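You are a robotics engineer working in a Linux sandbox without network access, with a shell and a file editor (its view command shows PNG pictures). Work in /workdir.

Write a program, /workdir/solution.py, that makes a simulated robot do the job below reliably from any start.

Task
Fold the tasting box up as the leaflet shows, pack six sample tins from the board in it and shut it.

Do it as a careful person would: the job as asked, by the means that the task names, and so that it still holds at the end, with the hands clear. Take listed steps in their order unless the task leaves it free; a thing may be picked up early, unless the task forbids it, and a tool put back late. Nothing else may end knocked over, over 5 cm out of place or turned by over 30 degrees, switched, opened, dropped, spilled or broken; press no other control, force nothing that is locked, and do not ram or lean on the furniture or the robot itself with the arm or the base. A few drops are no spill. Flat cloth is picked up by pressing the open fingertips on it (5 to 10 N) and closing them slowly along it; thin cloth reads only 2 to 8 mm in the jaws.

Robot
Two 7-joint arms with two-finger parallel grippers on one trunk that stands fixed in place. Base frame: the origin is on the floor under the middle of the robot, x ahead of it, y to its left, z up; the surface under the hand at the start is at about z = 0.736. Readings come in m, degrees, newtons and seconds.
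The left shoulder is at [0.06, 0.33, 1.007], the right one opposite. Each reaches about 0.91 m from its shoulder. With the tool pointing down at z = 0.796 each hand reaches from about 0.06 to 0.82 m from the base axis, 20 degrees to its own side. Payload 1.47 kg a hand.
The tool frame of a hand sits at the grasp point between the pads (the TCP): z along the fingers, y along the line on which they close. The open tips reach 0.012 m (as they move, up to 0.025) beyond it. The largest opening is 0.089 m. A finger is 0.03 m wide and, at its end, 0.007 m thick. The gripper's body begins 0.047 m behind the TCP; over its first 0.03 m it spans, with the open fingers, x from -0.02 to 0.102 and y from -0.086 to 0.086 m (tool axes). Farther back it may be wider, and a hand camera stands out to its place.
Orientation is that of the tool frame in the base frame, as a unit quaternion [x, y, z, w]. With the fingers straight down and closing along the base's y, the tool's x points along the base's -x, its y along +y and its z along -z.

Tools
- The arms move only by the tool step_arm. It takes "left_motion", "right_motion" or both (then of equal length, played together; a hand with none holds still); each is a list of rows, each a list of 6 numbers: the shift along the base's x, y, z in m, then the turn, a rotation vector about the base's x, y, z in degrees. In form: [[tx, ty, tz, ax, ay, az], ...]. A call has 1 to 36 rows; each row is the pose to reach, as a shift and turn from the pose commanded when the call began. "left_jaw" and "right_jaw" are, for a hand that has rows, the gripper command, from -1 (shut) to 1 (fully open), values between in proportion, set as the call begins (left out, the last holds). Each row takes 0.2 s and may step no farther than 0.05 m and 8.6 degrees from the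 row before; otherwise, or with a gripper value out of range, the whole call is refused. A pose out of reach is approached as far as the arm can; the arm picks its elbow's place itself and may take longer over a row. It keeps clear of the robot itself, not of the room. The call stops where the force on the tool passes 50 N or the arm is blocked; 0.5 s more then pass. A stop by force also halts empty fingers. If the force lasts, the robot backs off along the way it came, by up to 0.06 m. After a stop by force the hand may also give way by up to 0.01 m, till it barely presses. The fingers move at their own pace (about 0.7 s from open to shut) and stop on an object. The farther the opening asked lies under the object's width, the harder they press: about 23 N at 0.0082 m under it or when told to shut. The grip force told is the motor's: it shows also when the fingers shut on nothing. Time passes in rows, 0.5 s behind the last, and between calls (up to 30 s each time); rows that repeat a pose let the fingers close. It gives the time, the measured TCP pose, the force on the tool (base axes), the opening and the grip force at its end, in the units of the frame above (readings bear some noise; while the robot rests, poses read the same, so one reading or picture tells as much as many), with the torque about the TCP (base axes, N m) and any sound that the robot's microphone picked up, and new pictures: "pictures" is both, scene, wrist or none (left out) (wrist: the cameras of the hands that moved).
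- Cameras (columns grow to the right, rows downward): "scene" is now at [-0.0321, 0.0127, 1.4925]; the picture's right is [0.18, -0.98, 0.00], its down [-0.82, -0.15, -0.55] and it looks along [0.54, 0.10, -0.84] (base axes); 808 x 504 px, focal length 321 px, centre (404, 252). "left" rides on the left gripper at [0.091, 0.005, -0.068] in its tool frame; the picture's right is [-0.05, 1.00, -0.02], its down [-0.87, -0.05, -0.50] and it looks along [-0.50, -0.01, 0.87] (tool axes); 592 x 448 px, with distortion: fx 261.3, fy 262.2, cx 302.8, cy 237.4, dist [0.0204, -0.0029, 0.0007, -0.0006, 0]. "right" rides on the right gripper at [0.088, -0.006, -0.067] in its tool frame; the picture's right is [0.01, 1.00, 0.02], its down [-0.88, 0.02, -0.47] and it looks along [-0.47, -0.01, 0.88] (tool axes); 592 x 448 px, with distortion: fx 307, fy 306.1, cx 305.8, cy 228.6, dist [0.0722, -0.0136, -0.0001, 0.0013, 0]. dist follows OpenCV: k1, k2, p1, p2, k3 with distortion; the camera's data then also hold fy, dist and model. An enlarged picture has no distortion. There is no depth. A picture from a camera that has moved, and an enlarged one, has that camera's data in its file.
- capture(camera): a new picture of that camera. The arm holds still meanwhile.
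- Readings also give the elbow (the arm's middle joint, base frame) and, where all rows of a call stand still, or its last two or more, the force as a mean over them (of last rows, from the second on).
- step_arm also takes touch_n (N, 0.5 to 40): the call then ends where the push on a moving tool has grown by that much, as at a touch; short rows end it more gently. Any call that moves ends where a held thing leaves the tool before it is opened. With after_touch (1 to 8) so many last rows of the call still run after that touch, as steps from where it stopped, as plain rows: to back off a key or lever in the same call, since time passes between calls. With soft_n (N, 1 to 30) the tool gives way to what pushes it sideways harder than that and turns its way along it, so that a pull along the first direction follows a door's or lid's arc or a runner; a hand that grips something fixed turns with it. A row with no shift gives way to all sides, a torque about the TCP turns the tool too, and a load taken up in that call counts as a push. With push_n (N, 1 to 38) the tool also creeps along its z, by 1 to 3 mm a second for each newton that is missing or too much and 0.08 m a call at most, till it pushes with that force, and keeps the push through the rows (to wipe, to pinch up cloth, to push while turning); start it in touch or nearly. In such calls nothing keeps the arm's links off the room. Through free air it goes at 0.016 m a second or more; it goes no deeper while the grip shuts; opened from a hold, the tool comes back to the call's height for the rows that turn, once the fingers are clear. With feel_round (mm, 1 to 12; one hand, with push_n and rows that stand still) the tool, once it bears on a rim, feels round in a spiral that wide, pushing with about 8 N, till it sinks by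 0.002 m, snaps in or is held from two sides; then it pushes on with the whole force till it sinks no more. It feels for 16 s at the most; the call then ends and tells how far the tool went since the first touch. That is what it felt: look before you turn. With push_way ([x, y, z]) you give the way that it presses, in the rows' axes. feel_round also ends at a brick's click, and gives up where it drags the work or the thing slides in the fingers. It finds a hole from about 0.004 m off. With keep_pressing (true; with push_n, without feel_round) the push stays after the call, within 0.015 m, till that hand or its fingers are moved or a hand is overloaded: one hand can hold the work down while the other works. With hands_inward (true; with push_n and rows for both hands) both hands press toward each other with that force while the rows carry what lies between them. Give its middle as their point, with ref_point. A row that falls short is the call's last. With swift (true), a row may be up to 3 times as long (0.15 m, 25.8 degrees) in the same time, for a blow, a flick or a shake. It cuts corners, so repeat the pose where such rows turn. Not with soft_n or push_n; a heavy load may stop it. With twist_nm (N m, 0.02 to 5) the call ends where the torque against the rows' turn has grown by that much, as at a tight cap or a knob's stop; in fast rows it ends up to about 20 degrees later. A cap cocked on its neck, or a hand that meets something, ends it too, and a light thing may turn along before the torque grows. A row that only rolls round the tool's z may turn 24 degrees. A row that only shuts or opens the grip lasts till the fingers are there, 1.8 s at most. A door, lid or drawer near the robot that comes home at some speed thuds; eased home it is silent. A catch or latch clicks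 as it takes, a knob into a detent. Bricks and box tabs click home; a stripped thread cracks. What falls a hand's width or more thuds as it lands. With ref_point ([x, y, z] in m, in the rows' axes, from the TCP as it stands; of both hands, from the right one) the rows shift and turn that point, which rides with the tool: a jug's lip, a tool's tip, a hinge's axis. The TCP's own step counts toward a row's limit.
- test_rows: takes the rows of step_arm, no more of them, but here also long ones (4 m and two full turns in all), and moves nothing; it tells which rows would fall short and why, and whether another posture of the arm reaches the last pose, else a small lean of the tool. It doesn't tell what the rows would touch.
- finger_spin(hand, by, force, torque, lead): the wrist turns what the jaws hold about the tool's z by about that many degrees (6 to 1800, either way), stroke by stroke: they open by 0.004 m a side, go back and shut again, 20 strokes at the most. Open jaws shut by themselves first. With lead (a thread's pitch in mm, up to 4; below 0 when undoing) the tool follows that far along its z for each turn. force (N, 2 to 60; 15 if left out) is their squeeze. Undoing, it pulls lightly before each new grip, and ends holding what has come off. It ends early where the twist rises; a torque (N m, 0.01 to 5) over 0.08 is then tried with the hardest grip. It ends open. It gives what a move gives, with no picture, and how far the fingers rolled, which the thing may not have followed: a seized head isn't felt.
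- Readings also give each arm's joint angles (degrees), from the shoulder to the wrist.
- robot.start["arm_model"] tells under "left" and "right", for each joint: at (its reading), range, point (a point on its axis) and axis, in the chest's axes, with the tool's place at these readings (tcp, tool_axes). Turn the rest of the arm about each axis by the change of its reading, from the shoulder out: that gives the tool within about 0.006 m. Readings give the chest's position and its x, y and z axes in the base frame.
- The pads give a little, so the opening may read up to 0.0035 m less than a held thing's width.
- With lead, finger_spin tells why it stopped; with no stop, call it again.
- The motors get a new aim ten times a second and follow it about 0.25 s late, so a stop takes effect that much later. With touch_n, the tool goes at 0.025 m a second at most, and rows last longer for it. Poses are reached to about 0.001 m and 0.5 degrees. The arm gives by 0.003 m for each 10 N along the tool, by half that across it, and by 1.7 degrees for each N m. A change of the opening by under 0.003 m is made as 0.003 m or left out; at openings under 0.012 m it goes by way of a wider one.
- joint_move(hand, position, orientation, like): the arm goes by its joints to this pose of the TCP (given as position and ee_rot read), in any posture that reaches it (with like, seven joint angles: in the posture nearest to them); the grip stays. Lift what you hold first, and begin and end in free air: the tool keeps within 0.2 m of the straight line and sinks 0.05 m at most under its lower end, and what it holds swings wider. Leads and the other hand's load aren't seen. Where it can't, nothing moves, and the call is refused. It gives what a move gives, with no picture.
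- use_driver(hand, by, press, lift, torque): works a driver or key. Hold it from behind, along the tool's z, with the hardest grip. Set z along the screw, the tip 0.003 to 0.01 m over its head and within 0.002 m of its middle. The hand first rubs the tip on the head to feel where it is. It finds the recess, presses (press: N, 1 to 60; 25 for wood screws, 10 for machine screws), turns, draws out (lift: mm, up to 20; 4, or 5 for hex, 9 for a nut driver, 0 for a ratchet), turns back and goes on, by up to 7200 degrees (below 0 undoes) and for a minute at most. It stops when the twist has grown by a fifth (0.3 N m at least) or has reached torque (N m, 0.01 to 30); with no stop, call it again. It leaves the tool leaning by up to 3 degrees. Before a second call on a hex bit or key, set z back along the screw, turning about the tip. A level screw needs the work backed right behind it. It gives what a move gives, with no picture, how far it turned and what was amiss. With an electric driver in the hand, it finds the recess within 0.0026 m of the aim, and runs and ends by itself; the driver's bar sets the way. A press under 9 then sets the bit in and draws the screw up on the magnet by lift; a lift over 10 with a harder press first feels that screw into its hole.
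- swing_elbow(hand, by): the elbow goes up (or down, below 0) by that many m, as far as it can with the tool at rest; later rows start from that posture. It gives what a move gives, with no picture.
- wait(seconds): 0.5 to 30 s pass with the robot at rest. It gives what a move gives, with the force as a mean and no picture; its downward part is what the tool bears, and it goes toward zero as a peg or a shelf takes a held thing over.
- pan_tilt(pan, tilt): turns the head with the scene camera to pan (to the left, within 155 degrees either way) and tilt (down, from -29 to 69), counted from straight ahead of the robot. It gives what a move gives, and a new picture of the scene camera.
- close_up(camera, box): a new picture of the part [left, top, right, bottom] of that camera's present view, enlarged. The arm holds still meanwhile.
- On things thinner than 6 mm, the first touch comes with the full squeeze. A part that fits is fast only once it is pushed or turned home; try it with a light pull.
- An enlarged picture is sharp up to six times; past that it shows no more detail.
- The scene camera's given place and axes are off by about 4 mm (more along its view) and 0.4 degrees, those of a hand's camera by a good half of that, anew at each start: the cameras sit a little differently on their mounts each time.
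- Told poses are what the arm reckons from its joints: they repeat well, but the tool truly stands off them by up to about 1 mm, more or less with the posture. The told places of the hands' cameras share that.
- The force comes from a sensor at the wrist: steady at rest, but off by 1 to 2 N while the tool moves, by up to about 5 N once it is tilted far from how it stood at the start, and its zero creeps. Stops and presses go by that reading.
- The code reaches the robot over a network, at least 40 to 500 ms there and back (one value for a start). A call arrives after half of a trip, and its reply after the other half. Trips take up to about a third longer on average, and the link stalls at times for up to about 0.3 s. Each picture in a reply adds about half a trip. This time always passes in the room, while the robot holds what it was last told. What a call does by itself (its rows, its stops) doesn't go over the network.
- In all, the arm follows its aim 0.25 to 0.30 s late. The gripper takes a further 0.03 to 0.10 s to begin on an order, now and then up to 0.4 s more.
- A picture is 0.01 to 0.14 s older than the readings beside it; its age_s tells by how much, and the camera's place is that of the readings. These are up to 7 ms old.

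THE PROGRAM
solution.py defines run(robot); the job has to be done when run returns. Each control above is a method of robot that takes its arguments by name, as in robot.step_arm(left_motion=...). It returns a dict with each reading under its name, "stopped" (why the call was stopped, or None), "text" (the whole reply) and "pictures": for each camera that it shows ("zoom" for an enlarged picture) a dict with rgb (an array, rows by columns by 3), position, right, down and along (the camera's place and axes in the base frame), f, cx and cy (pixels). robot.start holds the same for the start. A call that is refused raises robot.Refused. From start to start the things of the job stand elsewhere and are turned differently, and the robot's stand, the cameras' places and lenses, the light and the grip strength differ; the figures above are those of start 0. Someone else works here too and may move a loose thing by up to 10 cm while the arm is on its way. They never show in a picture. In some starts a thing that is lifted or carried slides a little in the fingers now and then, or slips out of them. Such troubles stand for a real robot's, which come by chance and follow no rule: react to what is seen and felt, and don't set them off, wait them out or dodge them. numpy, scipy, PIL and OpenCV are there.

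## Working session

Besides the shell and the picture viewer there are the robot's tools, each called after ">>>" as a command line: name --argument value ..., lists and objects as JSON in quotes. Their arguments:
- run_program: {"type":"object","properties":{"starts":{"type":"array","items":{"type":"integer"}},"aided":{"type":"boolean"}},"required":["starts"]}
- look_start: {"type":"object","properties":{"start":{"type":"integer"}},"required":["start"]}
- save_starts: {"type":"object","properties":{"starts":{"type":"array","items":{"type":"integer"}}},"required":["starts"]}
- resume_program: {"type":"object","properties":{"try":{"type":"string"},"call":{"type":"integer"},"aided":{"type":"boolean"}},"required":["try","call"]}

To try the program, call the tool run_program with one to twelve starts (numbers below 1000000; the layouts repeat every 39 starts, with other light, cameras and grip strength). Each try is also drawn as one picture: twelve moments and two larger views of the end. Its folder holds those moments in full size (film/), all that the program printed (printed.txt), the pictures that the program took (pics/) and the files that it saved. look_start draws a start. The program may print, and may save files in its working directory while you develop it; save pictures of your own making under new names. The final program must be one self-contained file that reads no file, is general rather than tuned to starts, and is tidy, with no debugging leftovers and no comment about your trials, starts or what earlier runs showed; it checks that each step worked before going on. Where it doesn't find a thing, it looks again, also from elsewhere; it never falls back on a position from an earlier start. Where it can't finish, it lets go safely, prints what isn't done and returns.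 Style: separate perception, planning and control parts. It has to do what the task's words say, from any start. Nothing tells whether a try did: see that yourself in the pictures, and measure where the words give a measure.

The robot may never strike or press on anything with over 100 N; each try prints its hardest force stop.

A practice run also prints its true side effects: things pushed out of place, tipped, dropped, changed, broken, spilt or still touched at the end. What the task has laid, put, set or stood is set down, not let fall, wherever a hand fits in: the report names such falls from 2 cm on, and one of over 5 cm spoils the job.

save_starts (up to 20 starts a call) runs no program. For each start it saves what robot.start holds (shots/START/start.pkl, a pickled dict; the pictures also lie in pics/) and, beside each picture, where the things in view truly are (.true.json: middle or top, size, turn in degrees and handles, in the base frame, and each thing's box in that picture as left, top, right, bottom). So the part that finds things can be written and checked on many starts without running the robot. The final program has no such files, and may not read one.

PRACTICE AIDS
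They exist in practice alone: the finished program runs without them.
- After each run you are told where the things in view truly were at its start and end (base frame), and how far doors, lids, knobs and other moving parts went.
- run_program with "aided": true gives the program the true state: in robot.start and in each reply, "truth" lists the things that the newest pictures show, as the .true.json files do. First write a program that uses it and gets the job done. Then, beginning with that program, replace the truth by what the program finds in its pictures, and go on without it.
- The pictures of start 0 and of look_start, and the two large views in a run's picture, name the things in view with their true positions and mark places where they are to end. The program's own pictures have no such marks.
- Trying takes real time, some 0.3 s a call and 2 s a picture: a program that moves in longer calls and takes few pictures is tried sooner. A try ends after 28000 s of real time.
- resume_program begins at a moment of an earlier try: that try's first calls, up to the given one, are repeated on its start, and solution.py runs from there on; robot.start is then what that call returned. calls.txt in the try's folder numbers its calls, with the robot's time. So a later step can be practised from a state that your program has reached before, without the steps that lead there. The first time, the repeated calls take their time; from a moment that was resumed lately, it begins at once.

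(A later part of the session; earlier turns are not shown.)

```bash
cd /workdir && cat src/c_planning.py src/c_ways.py src/d_control.py
```

```text
# ======================================================================================
# Planning: where the box is to lie
# ======================================================================================

SHOULDERS = {1: np.array([60, 330, 1007.0]), -1: np.array([60, -330, 1007.0])}
WRIST_REACH = 700
WRIST_NEAREST_X = 235

Needs = namedtuple("Needs", "left_wrist right_wrist clear supported")


def border(*corners):
    """Closely spaced points round a polygon."""
    corners = np.array(corners, float)
    return np.vstack([np.linspace(a, b, int(np.linalg.norm(b - a) / 25) + 1, endpoint=False)
                      for a, b in zip(corners, np.roll(corners, -1, 0))])


BLANK_RIM = border(*mirrored((-172, 82), (-124, 134), (224, 122), (286, 66)))
TRAY_RIM = border(*mirrored((-71, 88), (123, 88), (150, 122), (224, 122), (286, 66)))

TRAY_WORK = Needs(left_wrist=mirrored((12, 198), (215, 120)),
                  right_wrist=[(-52, 10), *mirrored((-150, 120), (-230, 120))],
                  clear=np.vstack([BLANK_RIM, BLANK_RIM / 2, border((-197, -20), (-197, 50)), border((-40, -180), (110, -180))]),
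                  supported=[(12, 145), (-185, 35), (200, 60)])
LID_WORK = Needs(left_wrist=mirrored((197, 185), (350, 25)),
                 right_wrist=mirrored((31, 40)),
                 clear=np.vstack([TRAY_RIM, TRAY_RIM / 2, border((-95, -45), (-95, 25)), border((150, -170), (300, -170))]),
                 supported=[(197, 132), (-60, 75), (300, 25)])


def spread(poses, points):
    """Points of the box frame for each of many (x, y, yaw) poses of the box."""
    places = (poses[:, :2] @ (1, 1j))[:, None] + np.exp(1j * np.radians(poses[:, 2:])) * (np.asarray(points) @ (1, 1j))
    return np.stack([places.real, places.imag], -1)


def reach_margin(wrists, side):
    spare = WRIST_REACH - np.linalg.norm(wrists - SHOULDERS[side][:2], axis=-1)
    return np.minimum(spare, wrists[..., 0] - WRIST_NEAREST_X)


def margins(poses, needs, table):
    """For each pose of the box, the least room to spare while the work is done there."""
    return np.nan_to_num(np.hstack([reach_margin(spread(poses, needs.left_wrist), 1),
                                    reach_margin(spread(poses, needs.right_wrist), -1),
                                    TABLE.at(table.clear, spread(poses, needs.clear)),
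                                    TABLE.at(table.inside, spread(poses, needs.supported))]), nan=-999).min(1)


def better_place(box, needs, table):
    """The (x, y, yaw) to which the box should go for the work, or None if it lies well enough."""
    poses = np.vstack([[*box.origin[:2], box.yaw], np.mgrid[380:640:6, 0:420:6, 55:101:5].reshape(3, -1).T])
    margin = np.concatenate([margins(part, needs, table) for part in np.array_split(poses, 8)])
    merit = np.minimum(margin, 25) - 0.2 * np.abs(poses[:, 2] - 85) - 0.01 * np.linalg.norm(poses[:, :2] - (480, 130), axis=1)
    best = merit[1:].argmax() + 1
    if margin[best] < -25:
        raise Failure("there is no room to work on the box")
    return None if 52 < box.yaw < 103 and margin[0] > min(margin[best] - 8, 10) else poses[best]


class Grip(namedtuple("Grip", "side spot may_lean")):
    """Where a hand takes hold to slide the box."""

    def lean(self, distance):
        """How far the hand leans toward its shoulder at this distance from it: for reach, yet with the wrist bent."""
        return np.interp(distance, [230, 780], [-18, 33]) * self.may_lean


DRAG_SPOTS = {-1: {"floor": (0, 0), "inner wall": (-138, 0), "left front ear": (-90, 104), "right front ear": (-90, -104)},
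              1: {"tuck": (258, 0), "left wing": (195, 95), "right wing": (195, -95), "left back ear": (88, 104)}}

Slide = namedtuple("Slide", "grips frames cost")


def distance_to_arm(points, wrists, side):
    arm, points = wrists - SHOULDERS[side][:2], points - SHOULDERS[side][:2]
    share = np.clip((points * arm).sum(1) / (arm * arm).sum(1), 0, 1)
    return np.linalg.norm(points - share[:, None] * arm, axis=1)


def plan_slide(box, goal, grips, table):
    """How the box gets to the goal clear of other things, with the grips in reach and the arms apart."""
    start = np.array([*box.origin[:2], box.yaw])
    rim = TRAY_RIM if box.has_tray else BLANK_RIM

    def poses(detour):
        corners = [start, start + (*detour[:2], 0), goal + (*detour[2:], 0), goal]
        return np.vstack([np.linspace(a, b, count + 1)[1:] for a, b, count in zip(corners, corners[1:], (3, 20, 3))])

    def cost(detour):
        path, wrists = poses(detour), {}
        outline = spread(path, rim)
        spare = [TABLE.at(table.clear, outline).min(1) - 25, TABLE.at(table.inside, outline).min(1) + 50,
                 outline[..., 0].min(1) - 190]
        for grip in grips:
            tip = spread(path, [grip.spot])[:, 0]
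            away = tip - SHOULDERS[grip.side][:2]
            distance = np.linalg.norm(away, axis=1, keepdims=True)
            wrists[grip.side] = tip - 272 * sin(grip.lean(distance)) * away / distance
            spare += [2 * (reach_margin(wrists[grip.side], grip.side) - 15), 2 * (TABLE.at(table.inside, tip) - 40)]
        spare += [distance_to_arm(wrists[-side], wrists[side], side) - 180 for side in wrists if -side in wrists]
        return (np.minimum(np.nan_to_num(spare, nan=-200), 0) ** 2).sum() + 0.02 * detour @ detour

    best = optimize.minimize(cost, np.zeros(4), method="Powell", options={"direc": 20 * np.eye(4), "xtol": 0.05, "ftol": 0.01})
    path = np.vstack([start, poses(best.x)])
    gone = np.append(0, np.linalg.norm(np.diff(path, axis=0) * (1, 1, 4), axis=1).cumsum())
    path = np.transpose([np.interp(sweep(0, gone[-1], 16), gone, values) for values in path.T])
    return Slide(grips, [Frame((x, y, box.level), yaw) for x, y, yaw in path], best.fun)


def plan_drag(box, goal, table):
    """A slide with both hands on panels that lie flat. Small panels far apart turn the blank best."""
    flat = [name for name, slab in zip(PANELS, box.slabs()) if slab[:, 2].max() < box.level + 8]
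    choices = [[Grip(side, spot, True) for name, spot in DRAG_SPOTS[side].items() if name in flat] for side in (-1, 1)]
    return min((plan_slide(box, goal, grips, table) for grips in product(*choices)),
               key=lambda slide: slide.cost - 10 * np.linalg.norm(np.subtract(*[grip.spot for grip in slide.grips])))


# ======================================================================================
# Planning: the hands' ways, in the box frame
# ======================================================================================

SHUT_TIP = np.array([0, 0, tip_reach(0)])
EDGE_GAP, HOOK_GAP, ROLL_GAP, LOCK_GAP, STRADDLE_GAP = 58, 34, 52, 40, 70
FRONT_V = 10
FRONT_WALL, BACK_WALL = Flap(-69, FRONT_V, -U, 48.3), Flap(69, 0, U, 48.3)
LID_LENGTH = 127.7
WALL_SPOTS = np.insert(border(*mirrored((-78, 100), (78, 100))), 2, 0, 1)
SLOTS = [np.array([u, v, CARD]) for u in (29, -25) for v in (-51, 51, 0)]


def placed(point, R, spot=SHUT_TIP):
    """The tool pose with attitude R that puts a spot of the tool on a point."""
    return Pose(np.asarray(point, float) - R @ spot, R)


def raised(pose, height):
    return Pose(pose.p + height * Z, pose.R)


def against(point, way, R, off=0):
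    """Shut fingers that push the given way on the card at a point of its middle plane."""
    reach = ((finger_points(0) - SHUT_TIP) @ R.T @ way).max()
    return placed(point - way * (reach + CARD / 2 + off), R)


def standby_pose(side):
    return placed((340, -40, 130) if side > 0 else (-260, -20, 130), attitude(-V))


def hold_pose(side, u, v, lean):
    """Shut fingers on the flat card, with the hand leant toward its own end of the box."""
    R = attitude(V if v > 0 else -V, side * U, lean)
    return placed((u, v, CARD), R, lowest_spot(R, 0))


def drag_pose(frame, grip):
    """Shut fingers on the flat card, with the hand leant toward its shoulder."""
    point = np.array([*grip.spot, CARD])
    away = (point - frame.local(SHOULDERS[grip.side])) * (1, 1, 0)
    R = attitude(away, -away, grip.lean(np.linalg.norm(away)))
    return placed(point, R, lowest_spot(R, 0))


def pinch_pose(v):
    """The fingers on both sides of the finished front wall."""
    return placed((-66, v, 16), attitude(-V))


def hook_attitude(flap, lean):
    return attitude(U if abs(flap.out @ V) > 0.5 else -V, flap.out, lean)


def edge_pose(flap, angle, depth, height):
    """The outer finger's pad pressed on a flap's cut edge, its tip this high over the table at angle 0.

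    The arm gives far more across than upward, so the depth is taken almost level.
    """
    R = hook_attitude(flap, 4)
    point = flap.crease + flap.length * flap.ray(angle) - depth * flap.ray(angle / 3) + (height - 1) * flap.ray(angle + 90)
    return placed(point, R, pad_spot(R, flap.out, EDGE_GAP))


def push_pose(flap, angle, lean, depth=0):
    """The outer finger's pad behind a raised flap, reaching a little way past its edge."""
    R = hook_attitude(flap, lean)
    point = (flap.crease + (flap.length - depth) * flap.ray(angle) + CARD / 2 * flap.ray(angle - 90)
             - 10 * flap.ray(max(angle, 90 - lean)))
    return placed(point, R, pad_spot(R, flap.out, HOOK_GAP))


def rest_angle(peak):
    """Where a crease springs back to."""
    return 0.57 * (peak - 13)


def bend_way(flap, peak):
    """Down behind a flap that was lifted and let go, staying clear of the table, and over with it to the peak."""
    low = np.degrees(np.arcsin(13.6 / flap.length))
    catch = [(40, -18), (low + 8, -12), (low, -8), (low, -3), (low, 1), (low + 2, 3)]
    return ([push_pose(flap, angle, 16, depth) for angle, depth in catch]
            + [push_pose(flap, a, np.interp(a, [20, 50, 120], [16, 8, 4]), np.interp(a, [50, 90], [4, 0]))
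               for a in sweep(low + 7, peak, 8)])


def ease_way(flap, peak):
    """Back with the flap from its peak, and off it."""
    end = rest_angle(peak) - 14
    return [push_pose(flap, a, 4, np.interp(a, [end, end + 40], [-14, 0])) for a in sweep(peak - 15, end, 18)]


def ear_pose(sign, end, angle):
    """Shut fingers behind an ear. They push low down, or the side would tilt and jam the ear on the floor."""
    crease = np.array([65.5 * end, 86.5 * sign, 11 if end > 0 else 14])
    ray, way = (end * U * cos(a) - sign * V * sin(a) for a in (angle, angle + 90))
    return against(crease + 45 * ray, way, attitude(U, end * U, 15 if end > 0 else 27))


def nudge_way(sign):
    """Shut fingers set a side exactly upright."""
    steps = [(108, 64), (108, 34), (98, 34), (92, 34), (88, 34), (84.5, 34), (84.5, 34), (84.5, 34), (98, 34)]
    R = attitude(U, 10 * sign * V - 27 * U, 29)
    return [against(np.array([-35, sign * v, z]), -sign * V, R) for v, z in steps]


def front_up_way():
    """Behind the lifted front flap, up with all of it to crease the front wall, and back."""
    flap = Flap(-69, FRONT_V, -U, 98)
    steps = [(26, 10, -7), (16, 18, -17), (8.8, 18, -12), (8.8, 18, -4), (8.8, 18, 1), (9.5, 18, 4),
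             *[(a, np.interp(a, [20, 70], [18, 0]), 5) for a in sweep(11, 104, 6)]]
    back = [*[(a, 0, 3) for a in sweep(92, 45, 12)], (45, 0, -18)]
    return [push_pose(flap, *step) for step in steps], [push_pose(flap, *step) for step in back]


def inner_pad_pose(u, z, lean, gap):
    R = attitude(-V, -U, lean)
    return placed((u, FRONT_V, z), R, pad_spot(R, U, gap))


def roll_pose(wall, bend, lean):
    """The inner finger's pad on the end of the inner wall, which is bent against the front wall."""
    flap, R = FRONT_WALL, attitude(-V, -U, lean)
    spot, points = pad_spot(R, U, ROLL_GAP), finger_points(ROLL_GAP)
    finger = (points[points[:, 1] * spot[1] > 0] - spot) @ R.T
    slope = max(wall + bend, 90 - lean)
    way = flap.ray(slope + 90)
    edge = flap.crease + flap.length * flap.ray(wall) + 6.3 * flap.ray(wall + bend / 2) + 45 * flap.ray(wall + bend)
    overlap = np.interp(wall + bend, [70, 110], [18, 12])
    return placed(edge - overlap * flap.ray(slope) - way * ((finger @ way).max() - 1), R, spot)


def roll_ways():
    """Raise the front wall by the end of the inner wall, then curl that over it."""
    return ([roll_pose(a, np.interp(a, [40, 60], [18, 35]), np.interp(a, [30, 85], [15, 42])) for a in sweep(30, 90, 7)],
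            [roll_pose(90, bend, 42) for bend in sweep(42, 70, 8)],
            [roll_pose(90, bend, np.interp(bend, [70, 110], [42, 20])) for bend in sweep(76, 110, 8)])


def reroll_ways():
    """The outer finger raises a front wall whose inner wall is already curled over."""
    return [inner_pad_pose(u, z, 42, ROLL_GAP) for u, z in ((-85, 62), (-55, 65), (-34, 67))], roll_ways()[-1]


def wing_pose(angle):
    """The fingers on both sides of the lid's left wing, with the back wall raised by the angle."""
    swing = turn(-V, angle)
    return placed(BACK_WALL.crease + swing @ ((178, 79.5, 21) - BACK_WALL.crease), swing @ turn(U, 4) @ attitude(-U, U, 45))


def lid_end(wall, lid):
    return BACK_WALL.crease + BACK_WALL.length * BACK_WALL.ray(wall) + LID_LENGTH * BACK_WALL.ray(wall + lid)


def lid_pose(wall, lid, along, lean=45, off=0):
    """Shut fingers on the outside of the lid, this far along it."""
    slope = max(wall + lid, 90 - lean)
    point = lid_end(wall, lid) - (LID_LENGTH - along) * BACK_WALL.ray(slope)
    return against(point, BACK_WALL.ray(slope + 90), attitude(-V, U, lean), off)


def lid_up_way(last):
    """From beyond the lid's end in under it, and up with it till the back wall stands at the last angle."""
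    return ([lid_pose(20, 0, 127, off=25), lid_pose(13, 0, 127, off=15)]
            + [lid_pose(a, np.interp(a, [25, 45], [0, 9]), 105) for a in sweep(13, last, 7)])


def straddle_pose(lid, off=0):
    """One finger behind the back wall, so that the box cannot slide off, and one on the lid."""
    lean = np.interp(lid, [58, 90], [40, 25])
    R, u = attitude(-V, U, lean), 70.5 + off - STRADDLE_GAP * cos(lean)
    return placed((u, 0, 49.8 + ((69 - u) * cos(lid) + CARD / 2) / sin(lid)), R, pad_spot(R, -U, STRADDLE_GAP))


def front_tip_pose(u, z):
    """Shut fingers, slanting in from the front, with their lower corner at this place."""
    R = attitude(-V, -U, 47)
    return placed((u, 0, z), R, lowest_spot(R, 0))


def tuck_pose(lid, tuck):
    """Shut fingers on the face of the lid's front flap, above the front wall."""
    R, hinge = attitude(-V, -U, 45), lid_end(90, lid)
    ray, way = BACK_WALL.ray(90 + lid + tuck), BACK_WALL.ray(180 + lid + tuck)
    points = finger_points(0)
    return placed(hinge + min(30, hinge[2] - 64) * ray - CARD / 2 * way, R, points[(points @ R.T @ way).argmax()] * (0, 1, 1))


def tin_pose(bottom, R):
    return placed(bottom + 5.5 * Z, R, np.array([0, 0, tip_reach(38)]))


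def free_slot(box, tins):
    """The first place in the box that no tin is near."""
    return max(SLOTS, key=lambda slot: min([42] + [apart(tin, box.world(slot)) for tin in tins]))


def tin_attitude(tin, others):
    """The hand's attitude, in the room, that keeps the open fingers farthest from other things."""
    def room(yaw):
        fingers = [tin + turn(Z, yaw) @ (x, y, 0) for x in (-12, 12) for y in (-34, 34)]
        return min([40] + [apart(finger, other) for finger in fingers for other in others])

    return attitude(turn(Z, max(range(-90, 90, 10), key=lambda yaw: room(yaw) - 0.02 * abs(yaw + 45))) @ U)


# ======================================================================================
# Control: the arms
# ======================================================================================

OUT_OF_REACH = "the pose is out of reach"


class Arm:
    """One arm's readings and the pose it was last sent to."""

    PARKS = {1: (540, 520, 1045), -1: (570, -380, 1045)}
    POSTURE = np.array([-20, 10, 5, 90, 0, 85, 0])

    def __init__(self, rig, side):
        self.rig, self.name, self.side = rig, SIDES[side], side
        self.aim = self.pose

    def _read(self, key):
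        return np.array(self.rig.state[f"{self.name}_{key}"], float)

    @property
    def pose(self):
        return Pose(self._read("position") * 1000, Rotation.from_quat(self._read("ee_rot")).as_matrix())

    @property
    def force(self):
        return self._read("ft_force")

    @property
    def gap(self):
        return float(self._read("finger_gap")) * 1000

    @property
    def laden(self):
        """Whether the fingers squeeze something as thick as a tin."""
        return self.gap > 15 and self._read("gripper_force") > 5

    @property
    def joints(self):
        return self._read("joint angles")

    @property
    def twisted(self):
        """Whether the shoulder or the wrist has flipped over, which leaves it little range."""
        return self.joints[1] < 0 and abs(self.joints[0]) > 115 or abs(self.joints[4]) > 100

    def wrist(self, pose):
        return pose.p - 247 * pose.R[:, 2] - SHOULDERS[self.side]

    def solids(self):
        """Convex solids that hold the hand and the forearm."""
        def block(xs, half_width, zs):
            return np.array([(x, y, z) for x in xs for y in (-half_width, half_width) for z in zs])

        (p, R), gap = self.pose, self.gap
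        hand = [np.vstack([block((-21, 21), gap / 2 + 19, (-20, 30)), block((-24, 24), 58 + 0.41 * gap, (-25, -50))]),
                block((-64, 45), 72, (-45, -160)), block((40, 122), 35, (-50, -130)), block((-70, 70), 70, (-160, -310))]
        joint = block((-75, 75), 75, (-60, 60))
        return [p + part @ R.T for part in hand] + [np.vstack([joint + p - 247 * R[:, 2], joint + self._read("elbow") * 1000])]

    def shifted(self, shift):
        return Pose(self.aim.p + shift, self.aim.R)

    def go(self, *way, gap=None, **options):
        return self.rig.move({self: way}, {} if gap is None else {self: gap}, **options)

    def rise(self, height, **options):
        """Straight up into free air, where the measured pose is the commanded one."""
        if self.aim.p[2] < height - 1:
            self.go(self.shifted(Z * (height - self.aim.p[2])), **options)
            self.aim = self.pose

    def swing(self, goal):
        """Poses to the goal that turn the hand the way round which its last joint allows."""
        def split(R):
            axis = np.cross(-Z, R[:, 2])
            size = np.linalg.norm(axis)
            tilt = axis / max(size, 1e-9) * np.arctan2(size, -R[2, 2])
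            return tilt, bearing(Rotation.from_rotvec(-tilt).apply(R[:, 0]))

        (tilt0, yaw0), (tilt1, yaw1) = split(self.aim.R), split(goal.R)
        roll = self.joints[6] * self.side - (bearing(self.wrist(goal)) - bearing(self.wrist(self.aim)))
        change = wrap(yaw1 - yaw0 + roll) - roll
        return [Pose(self.aim.p + (goal.p - self.aim.p) * k,
                     Rotation.from_rotvec(tilt0 + (tilt1 - tilt0) * k).as_matrix()
                     @ turn(Z, yaw0 + change * k) @ attitude(U))
                for k in np.linspace(0, 1, int(abs(change) / 20) + 2)[1:]]

    def fly(self, goal, gap):
        stop = self.go(*self.swing(goal), gap=gap, step=60, angle=21, swift=True)
        self.aim = self.pose
        if stop not in (None, OUT_OF_REACH):
            raise Failure(f"the {self.name} hand met something on its way")
        return stop

    def park(self, height):
        """Out of the scene camera's view, where the joints can also be sorted out with little motion."""
        goal = Pose(np.array(self.PARKS[self.side], float), attitude(U))
        if np.linalg.norm(goal.p - self.aim.p) > 10:
            self.rise(height)
            self.fly(goal, 0)
        for swivel in (0, 15, -15, 30):
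            if np.abs(self.joints - self.POSTURE).max() > 70:
                with suppress(self.rig.robot.Refused):
                    like = self.POSTURE + swivel * np.array([-1, 0, 1, 0, 0, 0, 0])
                    self.rig.take(self.rig.robot.joint_move(hand=self.name, position=(goal.p / 1000).tolist(), like=like.tolist(),
                                                            orientation=Rotation.from_matrix(goal.R).as_quat().tolist()))
                    self.aim = self.pose

    def travel(self, goal, height, gap=None):
        """Up to a safe height and across to above the goal; again from its parking place if the arm arrives twisted."""
        above = Pose(np.append(goal.p[:2], max(height, goal.p[2])), goal.R)
        self.rise(height)
        if self.fly(above, gap) or self.twisted:
            self.park(height + 60)
            if self.fly(above, gap):
                raise Failure(f"the {self.name} hand cannot reach its place")


class Rig:
    """Both arms: turns ways through poses into rows."""

    ROWS = 36

    def __init__(self, robot):
        self.robot, self.state, self.clicks = robot, robot.start, 0
        self.left, self.right = Arm(self, 1), Arm(self, -1)
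        self.arms = (self.left, self.right)

    def other(self, arm):
        return self.right if arm is self.left else self.left

    def solids(self):
        return self.left.solids() + self.right.solids()

    def take(self, reply):
        self.state = reply
        self.clicks += sum(line.count("click") for line in reply["text"].splitlines() if "heard" in line)

    def wait(self, seconds):
        self.take(self.robot.wait(seconds=seconds))

    def _rows(self, ways, step, angle):
        rows, last = {arm: [] for arm in ways}, [arm.aim for arm in ways]
        for poses in zip(*ways.values()):
            legs = [(b.p - a.p, turn_between(a.R, b.R)) for a, b in zip(last, poses)]
            size = max(max(np.linalg.norm(d) / step, np.linalg.norm(w) / angle) for d, w in legs)
            for k in np.linspace(0, 1, max(1, int(np.ceil(size - 1e-6))) + 1)[1:]:
                for arm, a, (d, w) in zip(ways, last, legs):
                    rows[arm].append(Pose(a.p + d * k, rotation(w * k) @ a.R))
            last = poses
        return rows

    def move(self, ways, gaps=None, step=40, angle=8, laden=False, patience=6, **options):
        """Move the given arms together, each through its list of poses. Gives what stopped them, if anything."""
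        rows = self._rows(ways, step, angle)
        jaws = {f"{arm.name}_jaw": float(np.clip(gap / OPEN * 2 - 1, -1, 1)) for arm, gap in (gaps or {}).items()}
        motions = {f"{arm.name}_motion": [[*((q.p - arm.aim.p) / 1000).tolist(), *turn_between(arm.aim.R, q.R).tolist()]
                                          for q in poses[:self.ROWS]] for arm, poses in rows.items()}
        self.take(self.robot.step_arm(**motions, **jaws, **options))
        stop, short = self.state["stopped"], re.search(r"out of reach.*?row (\d+)", self.state["text"])
        for arm, poses in rows.items():
            arm.aim = arm.pose if stop or short else poses[:self.ROWS][-1]
        # Card that was only leaning on both fingers also stops a call when it comes free.
        freed = stop and not laden and re.search(r"row (\d+).*held thing left", stop)
        if stop and not freed:
            return stop
        done = min(int(freed[1]), len(poses) - 1) if freed else int(short[1]) if short else self.ROWS
        if done >= len(poses) or not patience:
            return OUT_OF_REACH if short else stop
        return self.move({arm: poses[done:] for arm, poses in rows.items()}, None, step, angle, laden, patience - 1, **options)
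```

```bash
cd /workdir && cat src/e_job.py
```

```text
# ======================================================================================
# Control: the job
# ======================================================================================

class Job:
    """The steps of the job. The box lies with its lid to the left, and its front toward the tins."""

    GAZES = ((18, 53), (0, 48), (35, 58))

    def __init__(self, robot):
        self.robot, self.rig = robot, Rig(robot)
        self.left, self.right = self.rig.arms
        self.eyes = Eyes(robot, self.rig.solids)
        self.box = Box((500, 150, 738), 90)
        self.gaze = self.holding = self.anchor = None

    # ---- moving in the box frame

    def go(self, arm, *way, **options):
        """Move through poses of the box frame; a stop on the way is a failure unless a touch was sought."""
        stopped = arm.go(*[self.box.pose(pose) for pose in way], **options)
        if stopped and "touch_n" not in options:
            raise Failure(f"the {arm.name} hand was stopped: {stopped}")
        return stopped

    def hover(self, arm, pose, gap=None, height=105):
        arm.travel(self.box.pose(pose), self.box.level + height, gap)

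    def approach(self, arm, pose, gap, height=105):
        """Come down on a pose from above, after a last look at the box."""
        self.hover(arm, pose, gap, height)
        self.relocate(strictly=self.holding is None)
        self.go(arm, raised(pose, 4), pose, step=12)

    def grip(self, arm, gap):
        arm.go(arm.aim, gap=gap)

    def force(self, arm):
        return arm.force @ self.box.R

    def stand_by(self, arm):
        if self.holding and self.holding[0] is arm:
            self.holding = None
        self.hover(arm, standby_pose(arm.side))

    def note_hold(self, arm, *spot):
        self.holding, self.anchor = (arm, *spot), arm.pose.p

    def hold(self, arm, u, v, lean=35):
        """Pin the card to the table with shut fingers."""
        if self.holding != (arm, u, v):
            self.stand_by(self.rig.other(arm))
            self.holding = None
            self.approach(arm, hold_pose(arm.side, u, v, lean), 0)
            self.note_hold(arm, u, v)
            arm.go(*[arm.aim] * 5, push_n=34, soft_n=1, keep_pressing=True, push_way=[0, 0, -1])
            arm.aim = arm.pose
            self.relocate(strictly=True)

    def let_go(self):
        """Open what is pinched and lift both hands off."""
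        for arm in self.rig.arms:
            if 1.5 < arm.gap < 19:
                self.grip(arm, arm.gap + 20)
            arm.rise(self.box.level + 125)
        self.holding = None

    def park(self, *arms):
        for arm in arms:
            arm.park(self.box.level + 170)

    # ---- looking

    def survey(self):
        """With the hands out of the way, map the table and find the box on it."""
        self.let_go()
        self.park(*self.rig.arms)
        for gaze in self.GAZES:
            if gaze != self.gaze:
                self.robot.pan_tilt(pan=gaze[0], tilt=gaze[1])
                self.gaze = gaze
            try:
                self.box = self.eyes.survey(self.box)
                return
            except Failure as trouble:
                print(f"{trouble}; looking again")
        raise Failure("the box was not found")

    def relocate(self, strictly=False):
        """Follow the box's small shifts. A hand that holds it tells most of them, as it goes along."""
        if self.holding:
            place = self.holding[0].pose.p
            self.box, self.anchor = self.box.moved(*(place - self.anchor)[:2], 0), place
        found = self.eyes.track(self.box, 6 if self.holding else 12)
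        if found is None and strictly:
            raise Failure("the box is not where it was")
        self.box = found or self.box

    def check_raised(self, name, least):
        self.box = self.eyes.best_fold(self.box, [{name: angle} for angle in range(0, 111, 5)])
        if self.box.folds[name] < least:
            raise Failure(f"the {name} stands at only {self.box.folds[name]} degrees")

    def look_down(self, arm, point, camera):
        """A picture by a hand's camera of the surroundings of a point of the box frame."""
        self.hover(arm, placed(point + 150 * Z, attitude(camera)), OPEN)
        self.rig.wait(0.5)
        return self.eyes.view(arm.name)

    def feel_table(self):
        """Find the table's height by a touch on the blank."""
        arm = self.right
        self.survey()
        pose = drag_pose(self.box, Grip(-1, (0, 0), True))
        self.approach(arm, raised(pose, 28), 0)
        if not self.go(arm, raised(pose, -25), touch_n=5):
            raise Failure("the table was not felt")
        arm.go(*[arm.aim] * 5, push_n=6, push_way=[0, 0, -1])
        arm.aim = arm.pose
        self.relocate(strictly=True)
        self.box = self.box.at(self.box.origin + Z * (arm.pose.p - self.box.pose(pose).p)[2], self.box.yaw)

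    def calibrate(self):
        """Look at the blank with all cameras, those of the hands from two opposite sides."""
        self.make_room(TRAY_WORK)
        views = [self.eyes.outline(self.box).view]
        for arm, u, way in ((self.left, 110, U), (self.right, -120, V)):
            views += [self.look_down(arm, u * U + 30 * camera, camera) for camera in (-way, way)]
            self.stand_by(arm)
        before = self.box
        self.relocate(strictly=True)
        if np.linalg.norm(self.box.origin - before.origin) > 2:
            raise Failure("the blank was moved")
        self.box = self.eyes.calibrate(before, views)

    # ---- placing the box

    def make_room(self, needs):
        """Bring the box to where both hands can work on it."""
        for _ in range(5):
            self.survey()
            goal = better_place(self.box, needs, self.eyes.table)
            if goal is None:
                return
            if self.box.has_tray:
                self.carry(goal)
            else:
                self.drag(goal)
        raise Failure("the box did not get to where it can be worked on")

    def drag(self, goal):
        """Slide the blank under the fingertips of both hands."""
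        slide = plan_drag(self.box, goal, self.eyes.table)
        grips = dict(zip((self.right, self.left), slide.grips))

        def move(frames, heights, step):
            ways = {arm: [frame.pose(raised(drag_pose(frame, grip), z)) for frame in frames]
                    for (arm, grip), z in zip(grips.items(), heights)}
            if self.rig.move(ways, step=step):
                raise Failure("the blank did not slide")

        for arm, grip in grips.items():
            self.hover(arm, drag_pose(self.box, grip), 0)
        self.relocate(strictly=True)
        move([self.box], (6, 6), 20)
        heights = np.array([-4.0, -4.0])
        stages = [([self.box], 3)] * 2 + [(slide.frames[k:k + 4], 20) for k in range(0, len(slide.frames), 4)]
        for frames, step in stages:
            move(frames, heights, step)
            heights -= [(15 - arm.force[2]) / 4 for arm in grips]

    def pinch_front(self, v):
        self.approach(self.right, pinch_pose(v), 30)
        self.grip(self.right, 0)
        if not 4 < self.right.gap < 14:
            raise Failure("the front wall is not between the fingers")
        self.note_hold(self.right)

    def carry(self, goal):
        """Slide the finished tray by its front wall."""
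        slide = plan_slide(self.box, goal, [Grip(-1, (-66, 0), False)], self.eyes.table)
        self.pinch_front(0)
        self.right.go(*[frame.pose(pinch_pose(0)) for frame in slide.frames], laden=True)

    # ---- folding

    def lift_edge(self, arm, flap, top):
        """Press a finger pad on the cut edge of a flat flap, take it up by friction and let it spring back."""
        for squeeze, sink in ((12, 0.2), (14, 0.9), (16, 0.2)):
            self.approach(arm, edge_pose(flap, 0, -5, 5), EDGE_GAP)
            arm.aim, unloaded = arm.pose, self.force(arm)
            self.go(arm, edge_pose(flap, 0, -4, -1), step=3)
            height = self.box.where(arm.pose)[2] - edge_pose(flap, 0, 0, 0).p[2] - sink
            bite = [(0, -4), (0, -1), (0, 2), (0, 4), (0, 5), (2, 6), (4, 7), (7, 8)]
            self.go(arm, *[edge_pose(flap, angle, depth, height) for angle, depth in bite])
            depth = 8 + np.clip((squeeze - (self.force(arm) - unloaded) @ flap.out) / 1.4, -1, 5)
            self.go(arm, *[edge_pose(flap, angle, depth, height) for angle in sweep(8, 36, 5)])
            if (self.force(arm) - unloaded) @ flap.out > 2:
                lack = np.clip((arm.aim.p - arm.pose.p)[2] + 2, 0, 4)
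                way = [raised(edge_pose(flap, angle, depth, height), lack) for angle in (*sweep(40, top, 5), top, top)]
                self.go(arm, *way, raised(edge_pose(flap, top, -12, 0), 8))
                return
        raise Failure("the flap slips off the finger")

    def keep_bent(self, arm, pose, seconds):
        """A crease sets while it is held. The arm gives under the load, so it is sent on by what it lacks."""
        for _ in range(round(seconds / 1.5)):
            lack = np.clip(self.box.pose(pose).p - arm.pose.p, -5, 5)
            arm.go(*[arm.shifted(lack * (np.linalg.norm(arm.force) < 25))] * 4)

    def crease(self, name, flap, peak, dwell):
        """Lift a flap, and bend it so far over that it springs back to where it is wanted."""
        arm, way = self.left, bend_way(flap, peak)
        if self.box.folds[name] < 15:
            self.lift_edge(arm, flap, 52)
            self.box = self.box.bent({name: rest_angle(52)})
        else:
            self.hover(arm, way[0], HOOK_GAP)
        self.relocate()
        self.go(arm, *way, gap=HOOK_GAP, step=15)
        self.keep_bent(arm, push_pose(flap, peak - 3, 4), dwell)
        self.go(arm, *ease_way(flap, peak))
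        ears = [ear for ear, panel in PANELS.items() if panel.parent == name]
        self.box = self.box.bent({name: rest_angle(peak) + dwell, **dict.fromkeys(ears, -35)})
        self.stand_by(arm)
        self.relocate()
        self.check_raised(name, 45)

    def fold_side(self, sign):
        self.hold(self.right, -25, -45 * sign)
        self.crease(f"{SIDES[sign]} side", Flap(12, 86.5 * sign, sign * V, 48.2), 163, 6)

    def fold_ear(self, arm, sign, end, peak=163):
        """Swing an ear of an upright side in, far enough for it to stay at a right angle."""
        def way(*angles):
            return [ear_pose(sign, end, angle) for angle in angles]

        self.approach(arm, *way(-58), 0, 95)
        if self.go(arm, *way(*sweep(-45, 60, 13)), touch_n=8):
            raise Failure("the ear is stuck")
        self.go(arm, *way(*sweep(72, peak, 13), *[peak] * 5, *sweep(peak - 18, 76, 20)), raised(*way(76), 55))
        self.box = self.box.bent({f"{SIDES[sign]} {'back' if end > 0 else 'front'} ear": 88})

    def fold_back_ear(self, sign):
        self.hold(self.right, -25, 45)
        self.fold_ear(self.left, sign, 1)

    def fold_front_ear(self, sign):
        self.hold(self.left, 45, 0)
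        self.fold_ear(self.right, sign, -1)
        self.relocate()
        self.go(self.right, *nudge_way(sign))

    def fold_front_wall(self):
        arm, ways = self.right, front_up_way()
        self.hold(self.left, 45, 0)
        if self.box.folds["rim"] + self.box.folds["inner wall"] < 12:
            self.lift_edge(arm, Flap(-119.5, 0, -U, 49.5), 58)
            self.box = self.box.bent({"rim": 4, "inner wall": 15})
        else:
            self.hover(arm, ways[0][0], HOOK_GAP, 130)
        self.relocate()
        for way in ways:
            self.go(arm, *way, gap=HOOK_GAP, step=20)
        self.box = self.box.bent(FRONT_STATES["creased"])
        arm.rise(arm.aim.p[2] + 35)
        self.stand_by(arm)
        if self.front_state() == "flat":
            raise Failure("the front wall still lies flat")

    def front_state(self):
        self.box = self.eyes.best_fold(self.box, FRONT_STATES.values())
        return next(state for state, folds in FRONT_STATES.items() if folds.items() <= self.box.folds.items())

    def roll_front_wall(self, ways):
        """Roll the inner wall over the ears and squeeze it home: briefly, so that its spring sinks the tabs in."""
        arm = self.right
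        self.hover(arm, ways[0][0], ROLL_GAP, 135)
        for way in ways:
            self.go(arm, *way, step=15)
        self.go(arm, *[inner_pad_pose(-32, z, lean, LOCK_GAP) for z, lean in ((34, 8), (24, 0), (6, 0))], step=6, gap=LOCK_GAP)
        for _ in range(3):
            self.go(arm, *[inner_pad_pose(-59, 6, 0, 12)] * 3, step=4, gap=0)
            home = arm.gap < 13
            self.go(arm, *[inner_pad_pose(-60, 6, 0, 20)] * 5, gap=20)
            if home:
                return
        raise Failure("the inner wall did not go home")

    def lock_front_wall(self):
        """Bring the inner wall down behind the front wall and press its tabs into their slots."""
        arm = self.right
        self.hold(self.left, 45, 0)
        state = self.front_state()
        if state != "down":
            self.relocate()
            self.roll_front_wall(reroll_ways() if state == "curled" else roll_ways())
        self.box = self.box.squared([*FRONT_STATES["down"], "left side", "right side", "left front ear", "right front ear"])
        for v, z in ((FRONT_V, 43), (FRONT_V, 36), (47, 38), (-47, 38)):
            self.approach(arm, placed((-62, v, 56), attitude(-V)), 0, 90)
            self.go(arm, *[placed((-62, v, z), attitude(-V))] * 6, step=2)
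            if self.rig.clicks >= 2:
                return
        self.stand_by(arm)
        self.front_state()
        raise Failure("the tabs did not click into their slots")

    def fold_wing(self, sign):
        self.hold(self.right, 150, -40 * sign, 26)
        self.crease(f"{SIDES[sign]} wing", Flap(197, 82.3 * sign, sign * V, 39.6), 162, 5)

    def fold_tuck(self):
        """The front flap is left standing out a little: its spring is what holds the lid shut."""
        self.hold(self.right, 150, 40, 26)
        self.crease("tuck", Flap(245, -25, U, 41), 143, 0)

    def raise_back_wall(self):
        """Lift the lid by a wing till a finger gets under it, then push the back wall upright."""
        arm = self.left
        self.holding = None
        self.pinch_front(-20)
        if self.box.folds["back wall"] < 15:
            self.approach(arm, wing_pose(0), 24)
            self.grip(arm, 0)
            self.go(arm, *[wing_pose(a) for a in (*sweep(0, 68, 7), *[68] * 10, *sweep(68, 30, 7))])
            self.grip(arm, 24)
            arm.go(arm.shifted(-45 * arm.aim.R[:, 2]))
            self.box = self.box.bent({"back wall": 25, "lid": 0})
        way = lid_up_way(92)
        self.hover(arm, way[0], 0, 170)
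        self.relocate()
        self.go(arm, *way, step=30)
        self.rig.wait(4)
        self.go(arm, *way[::-1], step=30)
        self.box = self.box.bent({"back wall": 43})
        self.stand_by(arm)
        self.check_raised("back wall", 30)
        self.let_go()

    # ---- packing

    def pack(self):
        """Fill the free places in the box, and look at it and the table again whenever something is amiss."""
        missed = []
        for _ in range(8):
            packed, loose = self.find_tins()
            if len(packed) == len(SLOTS):
                return
            if not loose:
                raise Failure(f"only {len(packed)} tins were found")
            loose.sort(key=lambda tin: (sum(apart(tin, place) < 20 for place in missed), apart(tin, self.box.origin)))
            while loose and len(packed) < len(SLOTS):
                tin = loose.pop(0)
                slot = free_slot(self.box, packed + loose)
                if not self.transfer(tin, slot, packed + loose):
                    missed.append(tin)
                    break
                packed.append(self.box.world(slot))
        raise Failure("the tins did not all get into the box")

    def find_tins(self):
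        """The tins that stand at their places in the box, and the others within reach."""
        self.park(self.left)
        inside = self.eyes.tins(self.box, self.box.origin, 110, self.look_down(self.right, 25 * U, -U))
        inside = [tin for tin in inside if self.box.holds(tin)]
        self.park(self.right)
        self.relocate(strictly=True)
        outside = [tin for tin in self.eyes.tins(self.box, np.array([540, -20]), np.array([300, 400]))
                   if not self.box.holds(tin) and reach_margin(tin[:2], self.right.side) > -30]
        strays = [tin for tin in inside if min(apart(tin, self.box.world(slot)) for slot in SLOTS) > 7]
        return [tin for tin in inside if not any(tin is stray for stray in strays)], strays + outside

    def transfer(self, tin, slot, others):
        """Move a tin to a place in the box. If it cannot get there, it is put back."""
        source, goal = self.pick(tin, others), tin_pose(slot, attitude(-U - V))
        if source is None:
            return False
        try:
            if not self.bear(self.box.pose(goal)):
                return False
            self.relocate(strictly=True)
            return self.set_down(self.box.pose(goal))
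        finally:
            if self.right.laden:
                self.set_down(source)

    def pick(self, tin, others):
        """Grip a tin after a close look at it. Gives the hand's pose there, or None."""
        arm, R = self.right, tin_attitude(tin, [*others, *self.box.world(WALL_SPOTS)])
        arm.travel(tin_pose(tin, R), self.box.level + 115, 56)
        rings = find_rings(self.eyes.view(arm.name), tin[:2] - 36, tin[:2] + 36, tin[2] + TIN_HEIGHT)
        if not rings:
            return None
        pose = tin_pose(np.append(rings[0], tin[2]), R)
        if not arm.go(raised(pose, 50), raised(pose, 26), step=12) and not arm.go(pose, touch_n=8):
            self.grip(arm, 0)
            if arm.laden:
                return pose
        self.grip(arm, 56)
        return None

    def bear(self, pose):
        """Carry the held tin to above a pose, just high enough to pass the walls. Tells whether it is still held."""
        arm, height = self.right, self.box.level + 88
        arm.rise(height, laden=True)
        return arm.laden and not arm.go(*arm.swing(Pose(np.append(pose.p[:2], height), pose.R)), step=30, laden=True)

    def set_down(self, pose):
        arm = self.right
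        if not self.bear(pose):
            return False
        arm.go(raised(pose, 26), step=12, laden=True)
        if not arm.laden:
            return False
        arm.go(raised(pose, -3), touch_n=4, laden=True)
        self.grip(arm, arm.gap + 8)
        return arm.pose.p[2] < pose.p[2] + 8

    # ---- shutting

    def shut(self):
        """The left hand swings the lid down while the right one steers its front flap in."""
        left, right = self.left, self.right
        self.approach(right, front_tip_pose(-68, 52), 0)
        self.go(right, front_tip_pose(-68, 44), step=4)
        self.note_hold(right)
        way = lid_up_way(90)
        self.hover(left, way[0], 0, 170)
        self.relocate()
        self.go(left, *way, step=30)
        self.go(left, lid_pose(90, 12, 65), *[lid_pose(90, a, 62 + a / 5, 49 - 0.27 * a) for a in sweep(15, 54, 6)], step=15)
        left.go(*[left.aim] * 3, gap=STRADDLE_GAP)
        self.go(left, straddle_pose(52, 6), straddle_pose(58, 4), straddle_pose(58), step=12)
        self.box = self.box.bent({"back wall": 89, "lid": 58})
        self.go(right, front_tip_pose(-70, 56), front_tip_pose(-105, 60), front_tip_pose(-100, 118), tuck_pose(58, 30), step=15)
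        self.go(right, *[tuck_pose(58, tuck) for tuck in sweep(40, 112, 10)])
        steps = [(61, 112), (64, 112), (67, 112), (70, 113), (72, 113), (74, 113), (76, 111), (78, 108)]
        self.rig.move({left: [self.box.pose(straddle_pose(lid)) for lid, _ in steps],
                       right: [self.box.pose(tuck_pose(lid, tuck)) for lid, tuck in steps]})
        self.go(right, front_tip_pose(-75, 58), front_tip_pose(-110, 62), step=10)
        self.go(left, *[straddle_pose(lid) for lid in sweep(80, 96, 2)])
        self.rig.wait(4)
        left.go(left.shifted(55 * Z), step=5)
        self.box = self.box.bent({"back wall": 88, "lid": 92, "tuck": 88})
        self.let_go()
        self.park(left, right)
        self.rig.wait(3)
        self.check_raised("lid", 85)

    # ---- the whole

    def attempt(self, needs, step, *args):
        """Do a step; where it fails, free the hands, see to the box's place and try again."""
        for tries_left in (3, 2, 1, 0):
            try:
                if tries_left < 3 and needs:
                    self.make_room(needs)
                return step(*args)
            except Failure as trouble:
                if not tries_left:
                    raise
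                print(f"{trouble}; trying again")

    def steps(self):
        """The job's parts, each with its steps and the room that these need."""
        tray = [(None, self.feel_table), (None, self.calibrate),
                *[(TRAY_WORK, self.fold_side, sign) for sign in (1, -1)],
                *[(TRAY_WORK, self.fold_back_ear, sign) for sign in (-1, 1)],
                *[(TRAY_WORK, self.fold_front_ear, sign) for sign in (1, -1)],
                (TRAY_WORK, self.fold_front_wall), (TRAY_WORK, self.lock_front_wall)]
        lid = [(None, self.make_room, LID_WORK), *[(LID_WORK, self.fold_wing, sign) for sign in (1, -1)],
               (LID_WORK, self.fold_tuck), (LID_WORK, self.raise_back_wall)]
        return {"folding the box": tray + lid, "packing the tins": [(LID_WORK, self.pack)],
                "shutting the lid": [(LID_WORK, self.shut)]}


def run(robot):
    job = Job(robot)
    parts = job.steps()
    try:
        for part, steps in list(parts.items()):
            for step in steps:
                job.attempt(*step)
            del parts[part]
        print("The box is folded, packed and shut.")
    except (Failure, robot.Refused) as trouble:
        print(f"Gave up: {trouble}. Not done: {', '.join(parts)}.")
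        job.let_go()
```

```bash
cd /workdir && cat dev/spy.py dev/build.sh dev/sum.sh dev/lg.sh dev/ed.py
```

```text
# ---------------- dev only
import pickle,time,traceback
np.set_printoptions(suppress=True,precision=1,linewidth=170)
SHORT={'left side':'Ls','right side':'Rs','left front ear':'Lfe','right front ear':'Rfe','left back ear':'Lbe','right back ear':'Rbe','front wall':'fw','wall top':'top','inner wall':'in','back wall':'bw','lid':'lid','left lid wing':'Lw','right lid wing':'Rw','lid flap':'tuck'}
def fmt(a): return '['+' '.join('%.1f'%x for x in a)+']'
class Spy:
    def __init__(s,robot):
        s._r=robot; s.truth={}; s.shown={}; s.clock=0; s.Refused=robot.Refused; s.n=FIRST; s.job=None; s.f=open('log.txt','w')
        s.start=robot.start
        if 'left_position' not in s.start: s.start=robot.wait(seconds=0.5); s.n+=1
        s._take(s.start); globals()['SPY']=s
    def _take(s,r):
        s.clock=r.get('clock',s.clock)
        for t in r.get('truth') or []: s.truth[t['name'].replace('tasting box ','')]=t
        return r
    def __getattr__(s,name):
        f=getattr(s._r,name)
        def g(**k):
            r=s._take(f(**k)); s.n+=1
            if name=='joint_move': log('JOINT MOVE',k['hand'],r[k['hand']+'_joint angles'])
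            if name in('step_arm','wait'):
                extra=[l for l in r['text'].split('\n') if not l.startswith(('left_','right_','clock','chest','head','left joints','right joints','stops so far'))]
                out=[]
                for n in('left','right'):
                    if n+'_motion' in k or (name=='wait' and s.job.holding) or np.abs(np.subtract(r[n+'_position'],s.shown.get(n,r[n+'_position']))).max()>0.0015:
                        s.shown[n]=r[n+'_position']
                        b=s.job.box; R=Rotation.from_quat(r[n+'_ee_rot']).as_matrix(); gap=r[n+'_finger_gap']*1000
                        out.append('%s%s F%s g%.0f'%(n[0].upper(),fmt(b.local(np.array(r[n+'_position'])*1000+R[:,2]*tip_reach(gap))),fmt(np.array(r[n+'_ft_force'])@b.R),gap))
                log(' ',*out,('> '+' | '.join(extra)[:200]) if extra else '')
            return r
        return g
def log(*a):
    ch=''
    for n,t in SPY.truth.items():
        if 'now' in t and abs(t['now']-SPY.shown.get(n,0))>0.7: SPY.shown[n]=t['now']; ch+=' %s=%.0f'%(SHORT.get(n,n),t['now'])
    print('%d %.0fs'%(SPY.n,SPY.clock),*a,ch,file=SPY.f,flush=True)
def err(b):
    t=SPY.truth.get('tasting box')
    return '' if not t or b is None else 'err'+fmt([*(b.origin-np.array([*t['centre'][:2],t['foot_top_z'][0]])*1000),wrap(b.yaw-t['yaw']-90)])
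def spy_on(cls,name,after):
    f=getattr(cls,name)
    def g(s,*a,**k):
        r=f(s,*a,**k); after(s,r,*a); return r
    setattr(cls,name,g)
FITS=[]
def note_fit(s,r,box,*a):
    log('  fit',fmt([*r[0].origin[:2],r[0].yaw]),'q%.2f'%r[1],err(r[0]))
    FITS.append(dict(n=SPY.n,box=(box.origin,box.yaw,box.folds,box.loose),mount=s.view.mount.copy(),hiders=s.view.hiders,pos=s.view.picture['position'],cx=s.view.picture['cx']))
    pickle.dump(FITS,open('fits.pkl','wb'))
spy_on(Outline,'fit',note_fit)
spy_on(Eyes,'best_fold',lambda s,r,box,c:log('  angle',{n:r.folds[n] for n in list(c)[0]}))
spy_on(Eyes,'calibrate',lambda s,r,*a:log('  calib',err(r),*[fmt(m*[1,1,1,10,10,10]) for m in s.mounts.values()]))
spy_on(Eyes,'tins',lambda s,r,box,*a:log('  tins',*[fmt(box.local(t)) for t in r]))
import builtins
def print(*a,**k):
    builtins.print(*a,**k)
    if 'file' not in k: log('SAY',*a)
def run(robot):
    spy=Spy(robot); job=spy.job=Job(spy)
    steps=[s for p in job.steps().values() for s in p]; first=0
    if STATE:
        first,o,yaw,folds,loose,mounts,hold=STATE; job.box=Box(o,yaw,{**job.box.folds,**folds},loose); job.gaze=job.GAZES[0]
        for m,v in zip(job.eyes.mounts.values(),mounts): m[:]=v
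        if hold: job.holding=(getattr(job,hold[0]),*hold[1:])
        job.eyes.table=Table(job.eyes.view('scene'),job.box.level)
    if 'tweak' in globals(): tweak(job)
    try:
        for i,step in list(enumerate(steps))[first:LAST]:
            b=job.box; h=job.holding
            print(repr((SPY.n,(i,b.origin.round(2).tolist(),round(float(b.yaw),2),{k:round(float(v),1) for k,v in b.folds.items() if v},b.loose,[m.round(3).tolist() for m in job.eyes.mounts.values()],h and (h[0].name,*h[1:])))),file=open('states.txt','a'),flush=True)
            log('STEP',i,step[1].__name__,*[a for a in step[2:] if isinstance(a,int)])
            if RETRY or i<2: job.attempt(*step)
            else: step[1](*step[2:])
        print('done')
    except Exception as e:
        log('FAIL',traceback.format_exc()); print('FAIL',i,repr(e))
    log('END'); print(' '.join('%s=%.0f'%(SHORT.get(n,n),t['now']) for n,t in spy.truth.items() if 'now' in t))
    job.eyes.outline(job.box)
DATA=[]
def note_move(s,r,ways,*a):
    for arm in ways:
        if not r: DATA.append(dict(n=SPY.n,side=arm.side,aim=tuple(arm.aim),pose=tuple(arm.pose),F=arm.force,T=arm._read('wrist_torque'),q=arm._read('joint angles'),elbow=arm._read('elbow'),gap=arm.gap))
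    pickle.dump(DATA,open('moves.pkl','wb'))
spy_on(Rig,'move',note_move)
#!/bin/bash
# build.sh [last step] [retry 0/1] [run dir, first step]   |  build.sh final
cd /workdir; cat src/a_geometry.py src/b_perception.py src/c_planning.py src/c_ways.py src/d_control.py src/e_job.py > solution.py; cp solution.py dev/full.py
if [ "$1" != final ]; then
  st="(0,None)"; [ -n "$3" ] && st=$(grep "^([0-9]*, ($4," runs/$3*/states.txt | tail -1) && echo "resume $(ls -d runs/$3*) at call $(echo $st | cut -d, -f1 | tr -d '(')"
  echo -e "\n\nLAST=${1:-99}; RETRY=${2:-0}; FIRST,STATE=$st" >> solution.py; cat dev/spy.py >> solution.py
fi
cp solution.py bak/$(date +%d_%H%M%S).py; python3 -m py_compile solution.py; date
#!/bin/bash
for d in /workdir/runs/$1_*; do echo == $(basename $d) JM $(grep -c JOINT $d/log.txt); grep -h "SAY\|reach\|stopped" $d/log.txt | grep -v "as much as was asked\|SAY [A-Za-z]*=" | sed 's/; the commanded.*//; s/(the readings.*//; s/  */ /g; s/approached as far as the arm can//; s/(1 is at the shoulder)//' | cut -c1-220 | awk '{k=$0; sub(/^[0-9]+ [0-9]+s/,"",k); gsub(/[-0-9.]+/,"",k); if(c[k]++<3) print}'; done
#!/bin/bash
# lg.sh run first_step last_step : log without free-air lines
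awk -v a=${2:-0} -v b=${3:-99} '/STEP/{s=$4} s>=a&&s<=b' /workdir/runs/$1*/log.txt | python3 -c "
import sys,re
for l in sys.stdin:
    F=re.findall(r'F\[([^]]*)\]',l)
    if len(l.split())<3 or l.startswith((chr(32),chr(60))): continue
    if F and all(abs(float(x))<1.5 for x in F[0].split()) and (len(F)==1) and '=' not in l and '>' not in l: continue
    print(re.sub(r' +',' ',l.rstrip())[:190])"
import glob
def sub(old,new,count=1):
    hits=[f for f in glob.glob('/workdir/src/*.py') if old in open(f).read()]
    assert len(hits)==1,(hits,old)
    s=open(hits[0]).read(); assert s.count(old)==count,(s.count(old),old)
    open(hits[0],'w').write(s.replace(old,new))
def between(first,after,new):
    """replace from the start of `first` up to the start of `after`"""
    hits=[f for f in glob.glob('/workdir/src/*.py') if first in open(f).read()]
    assert len(hits)==1,(hits,first)
    s=open(hits[0]).read(); assert s.count(first)==1,first
    i=s.index(first); j=s.index(after,i+1) if after else len(s)
    open(hits[0],'w').write(s[:i]+new+s[j:])
```

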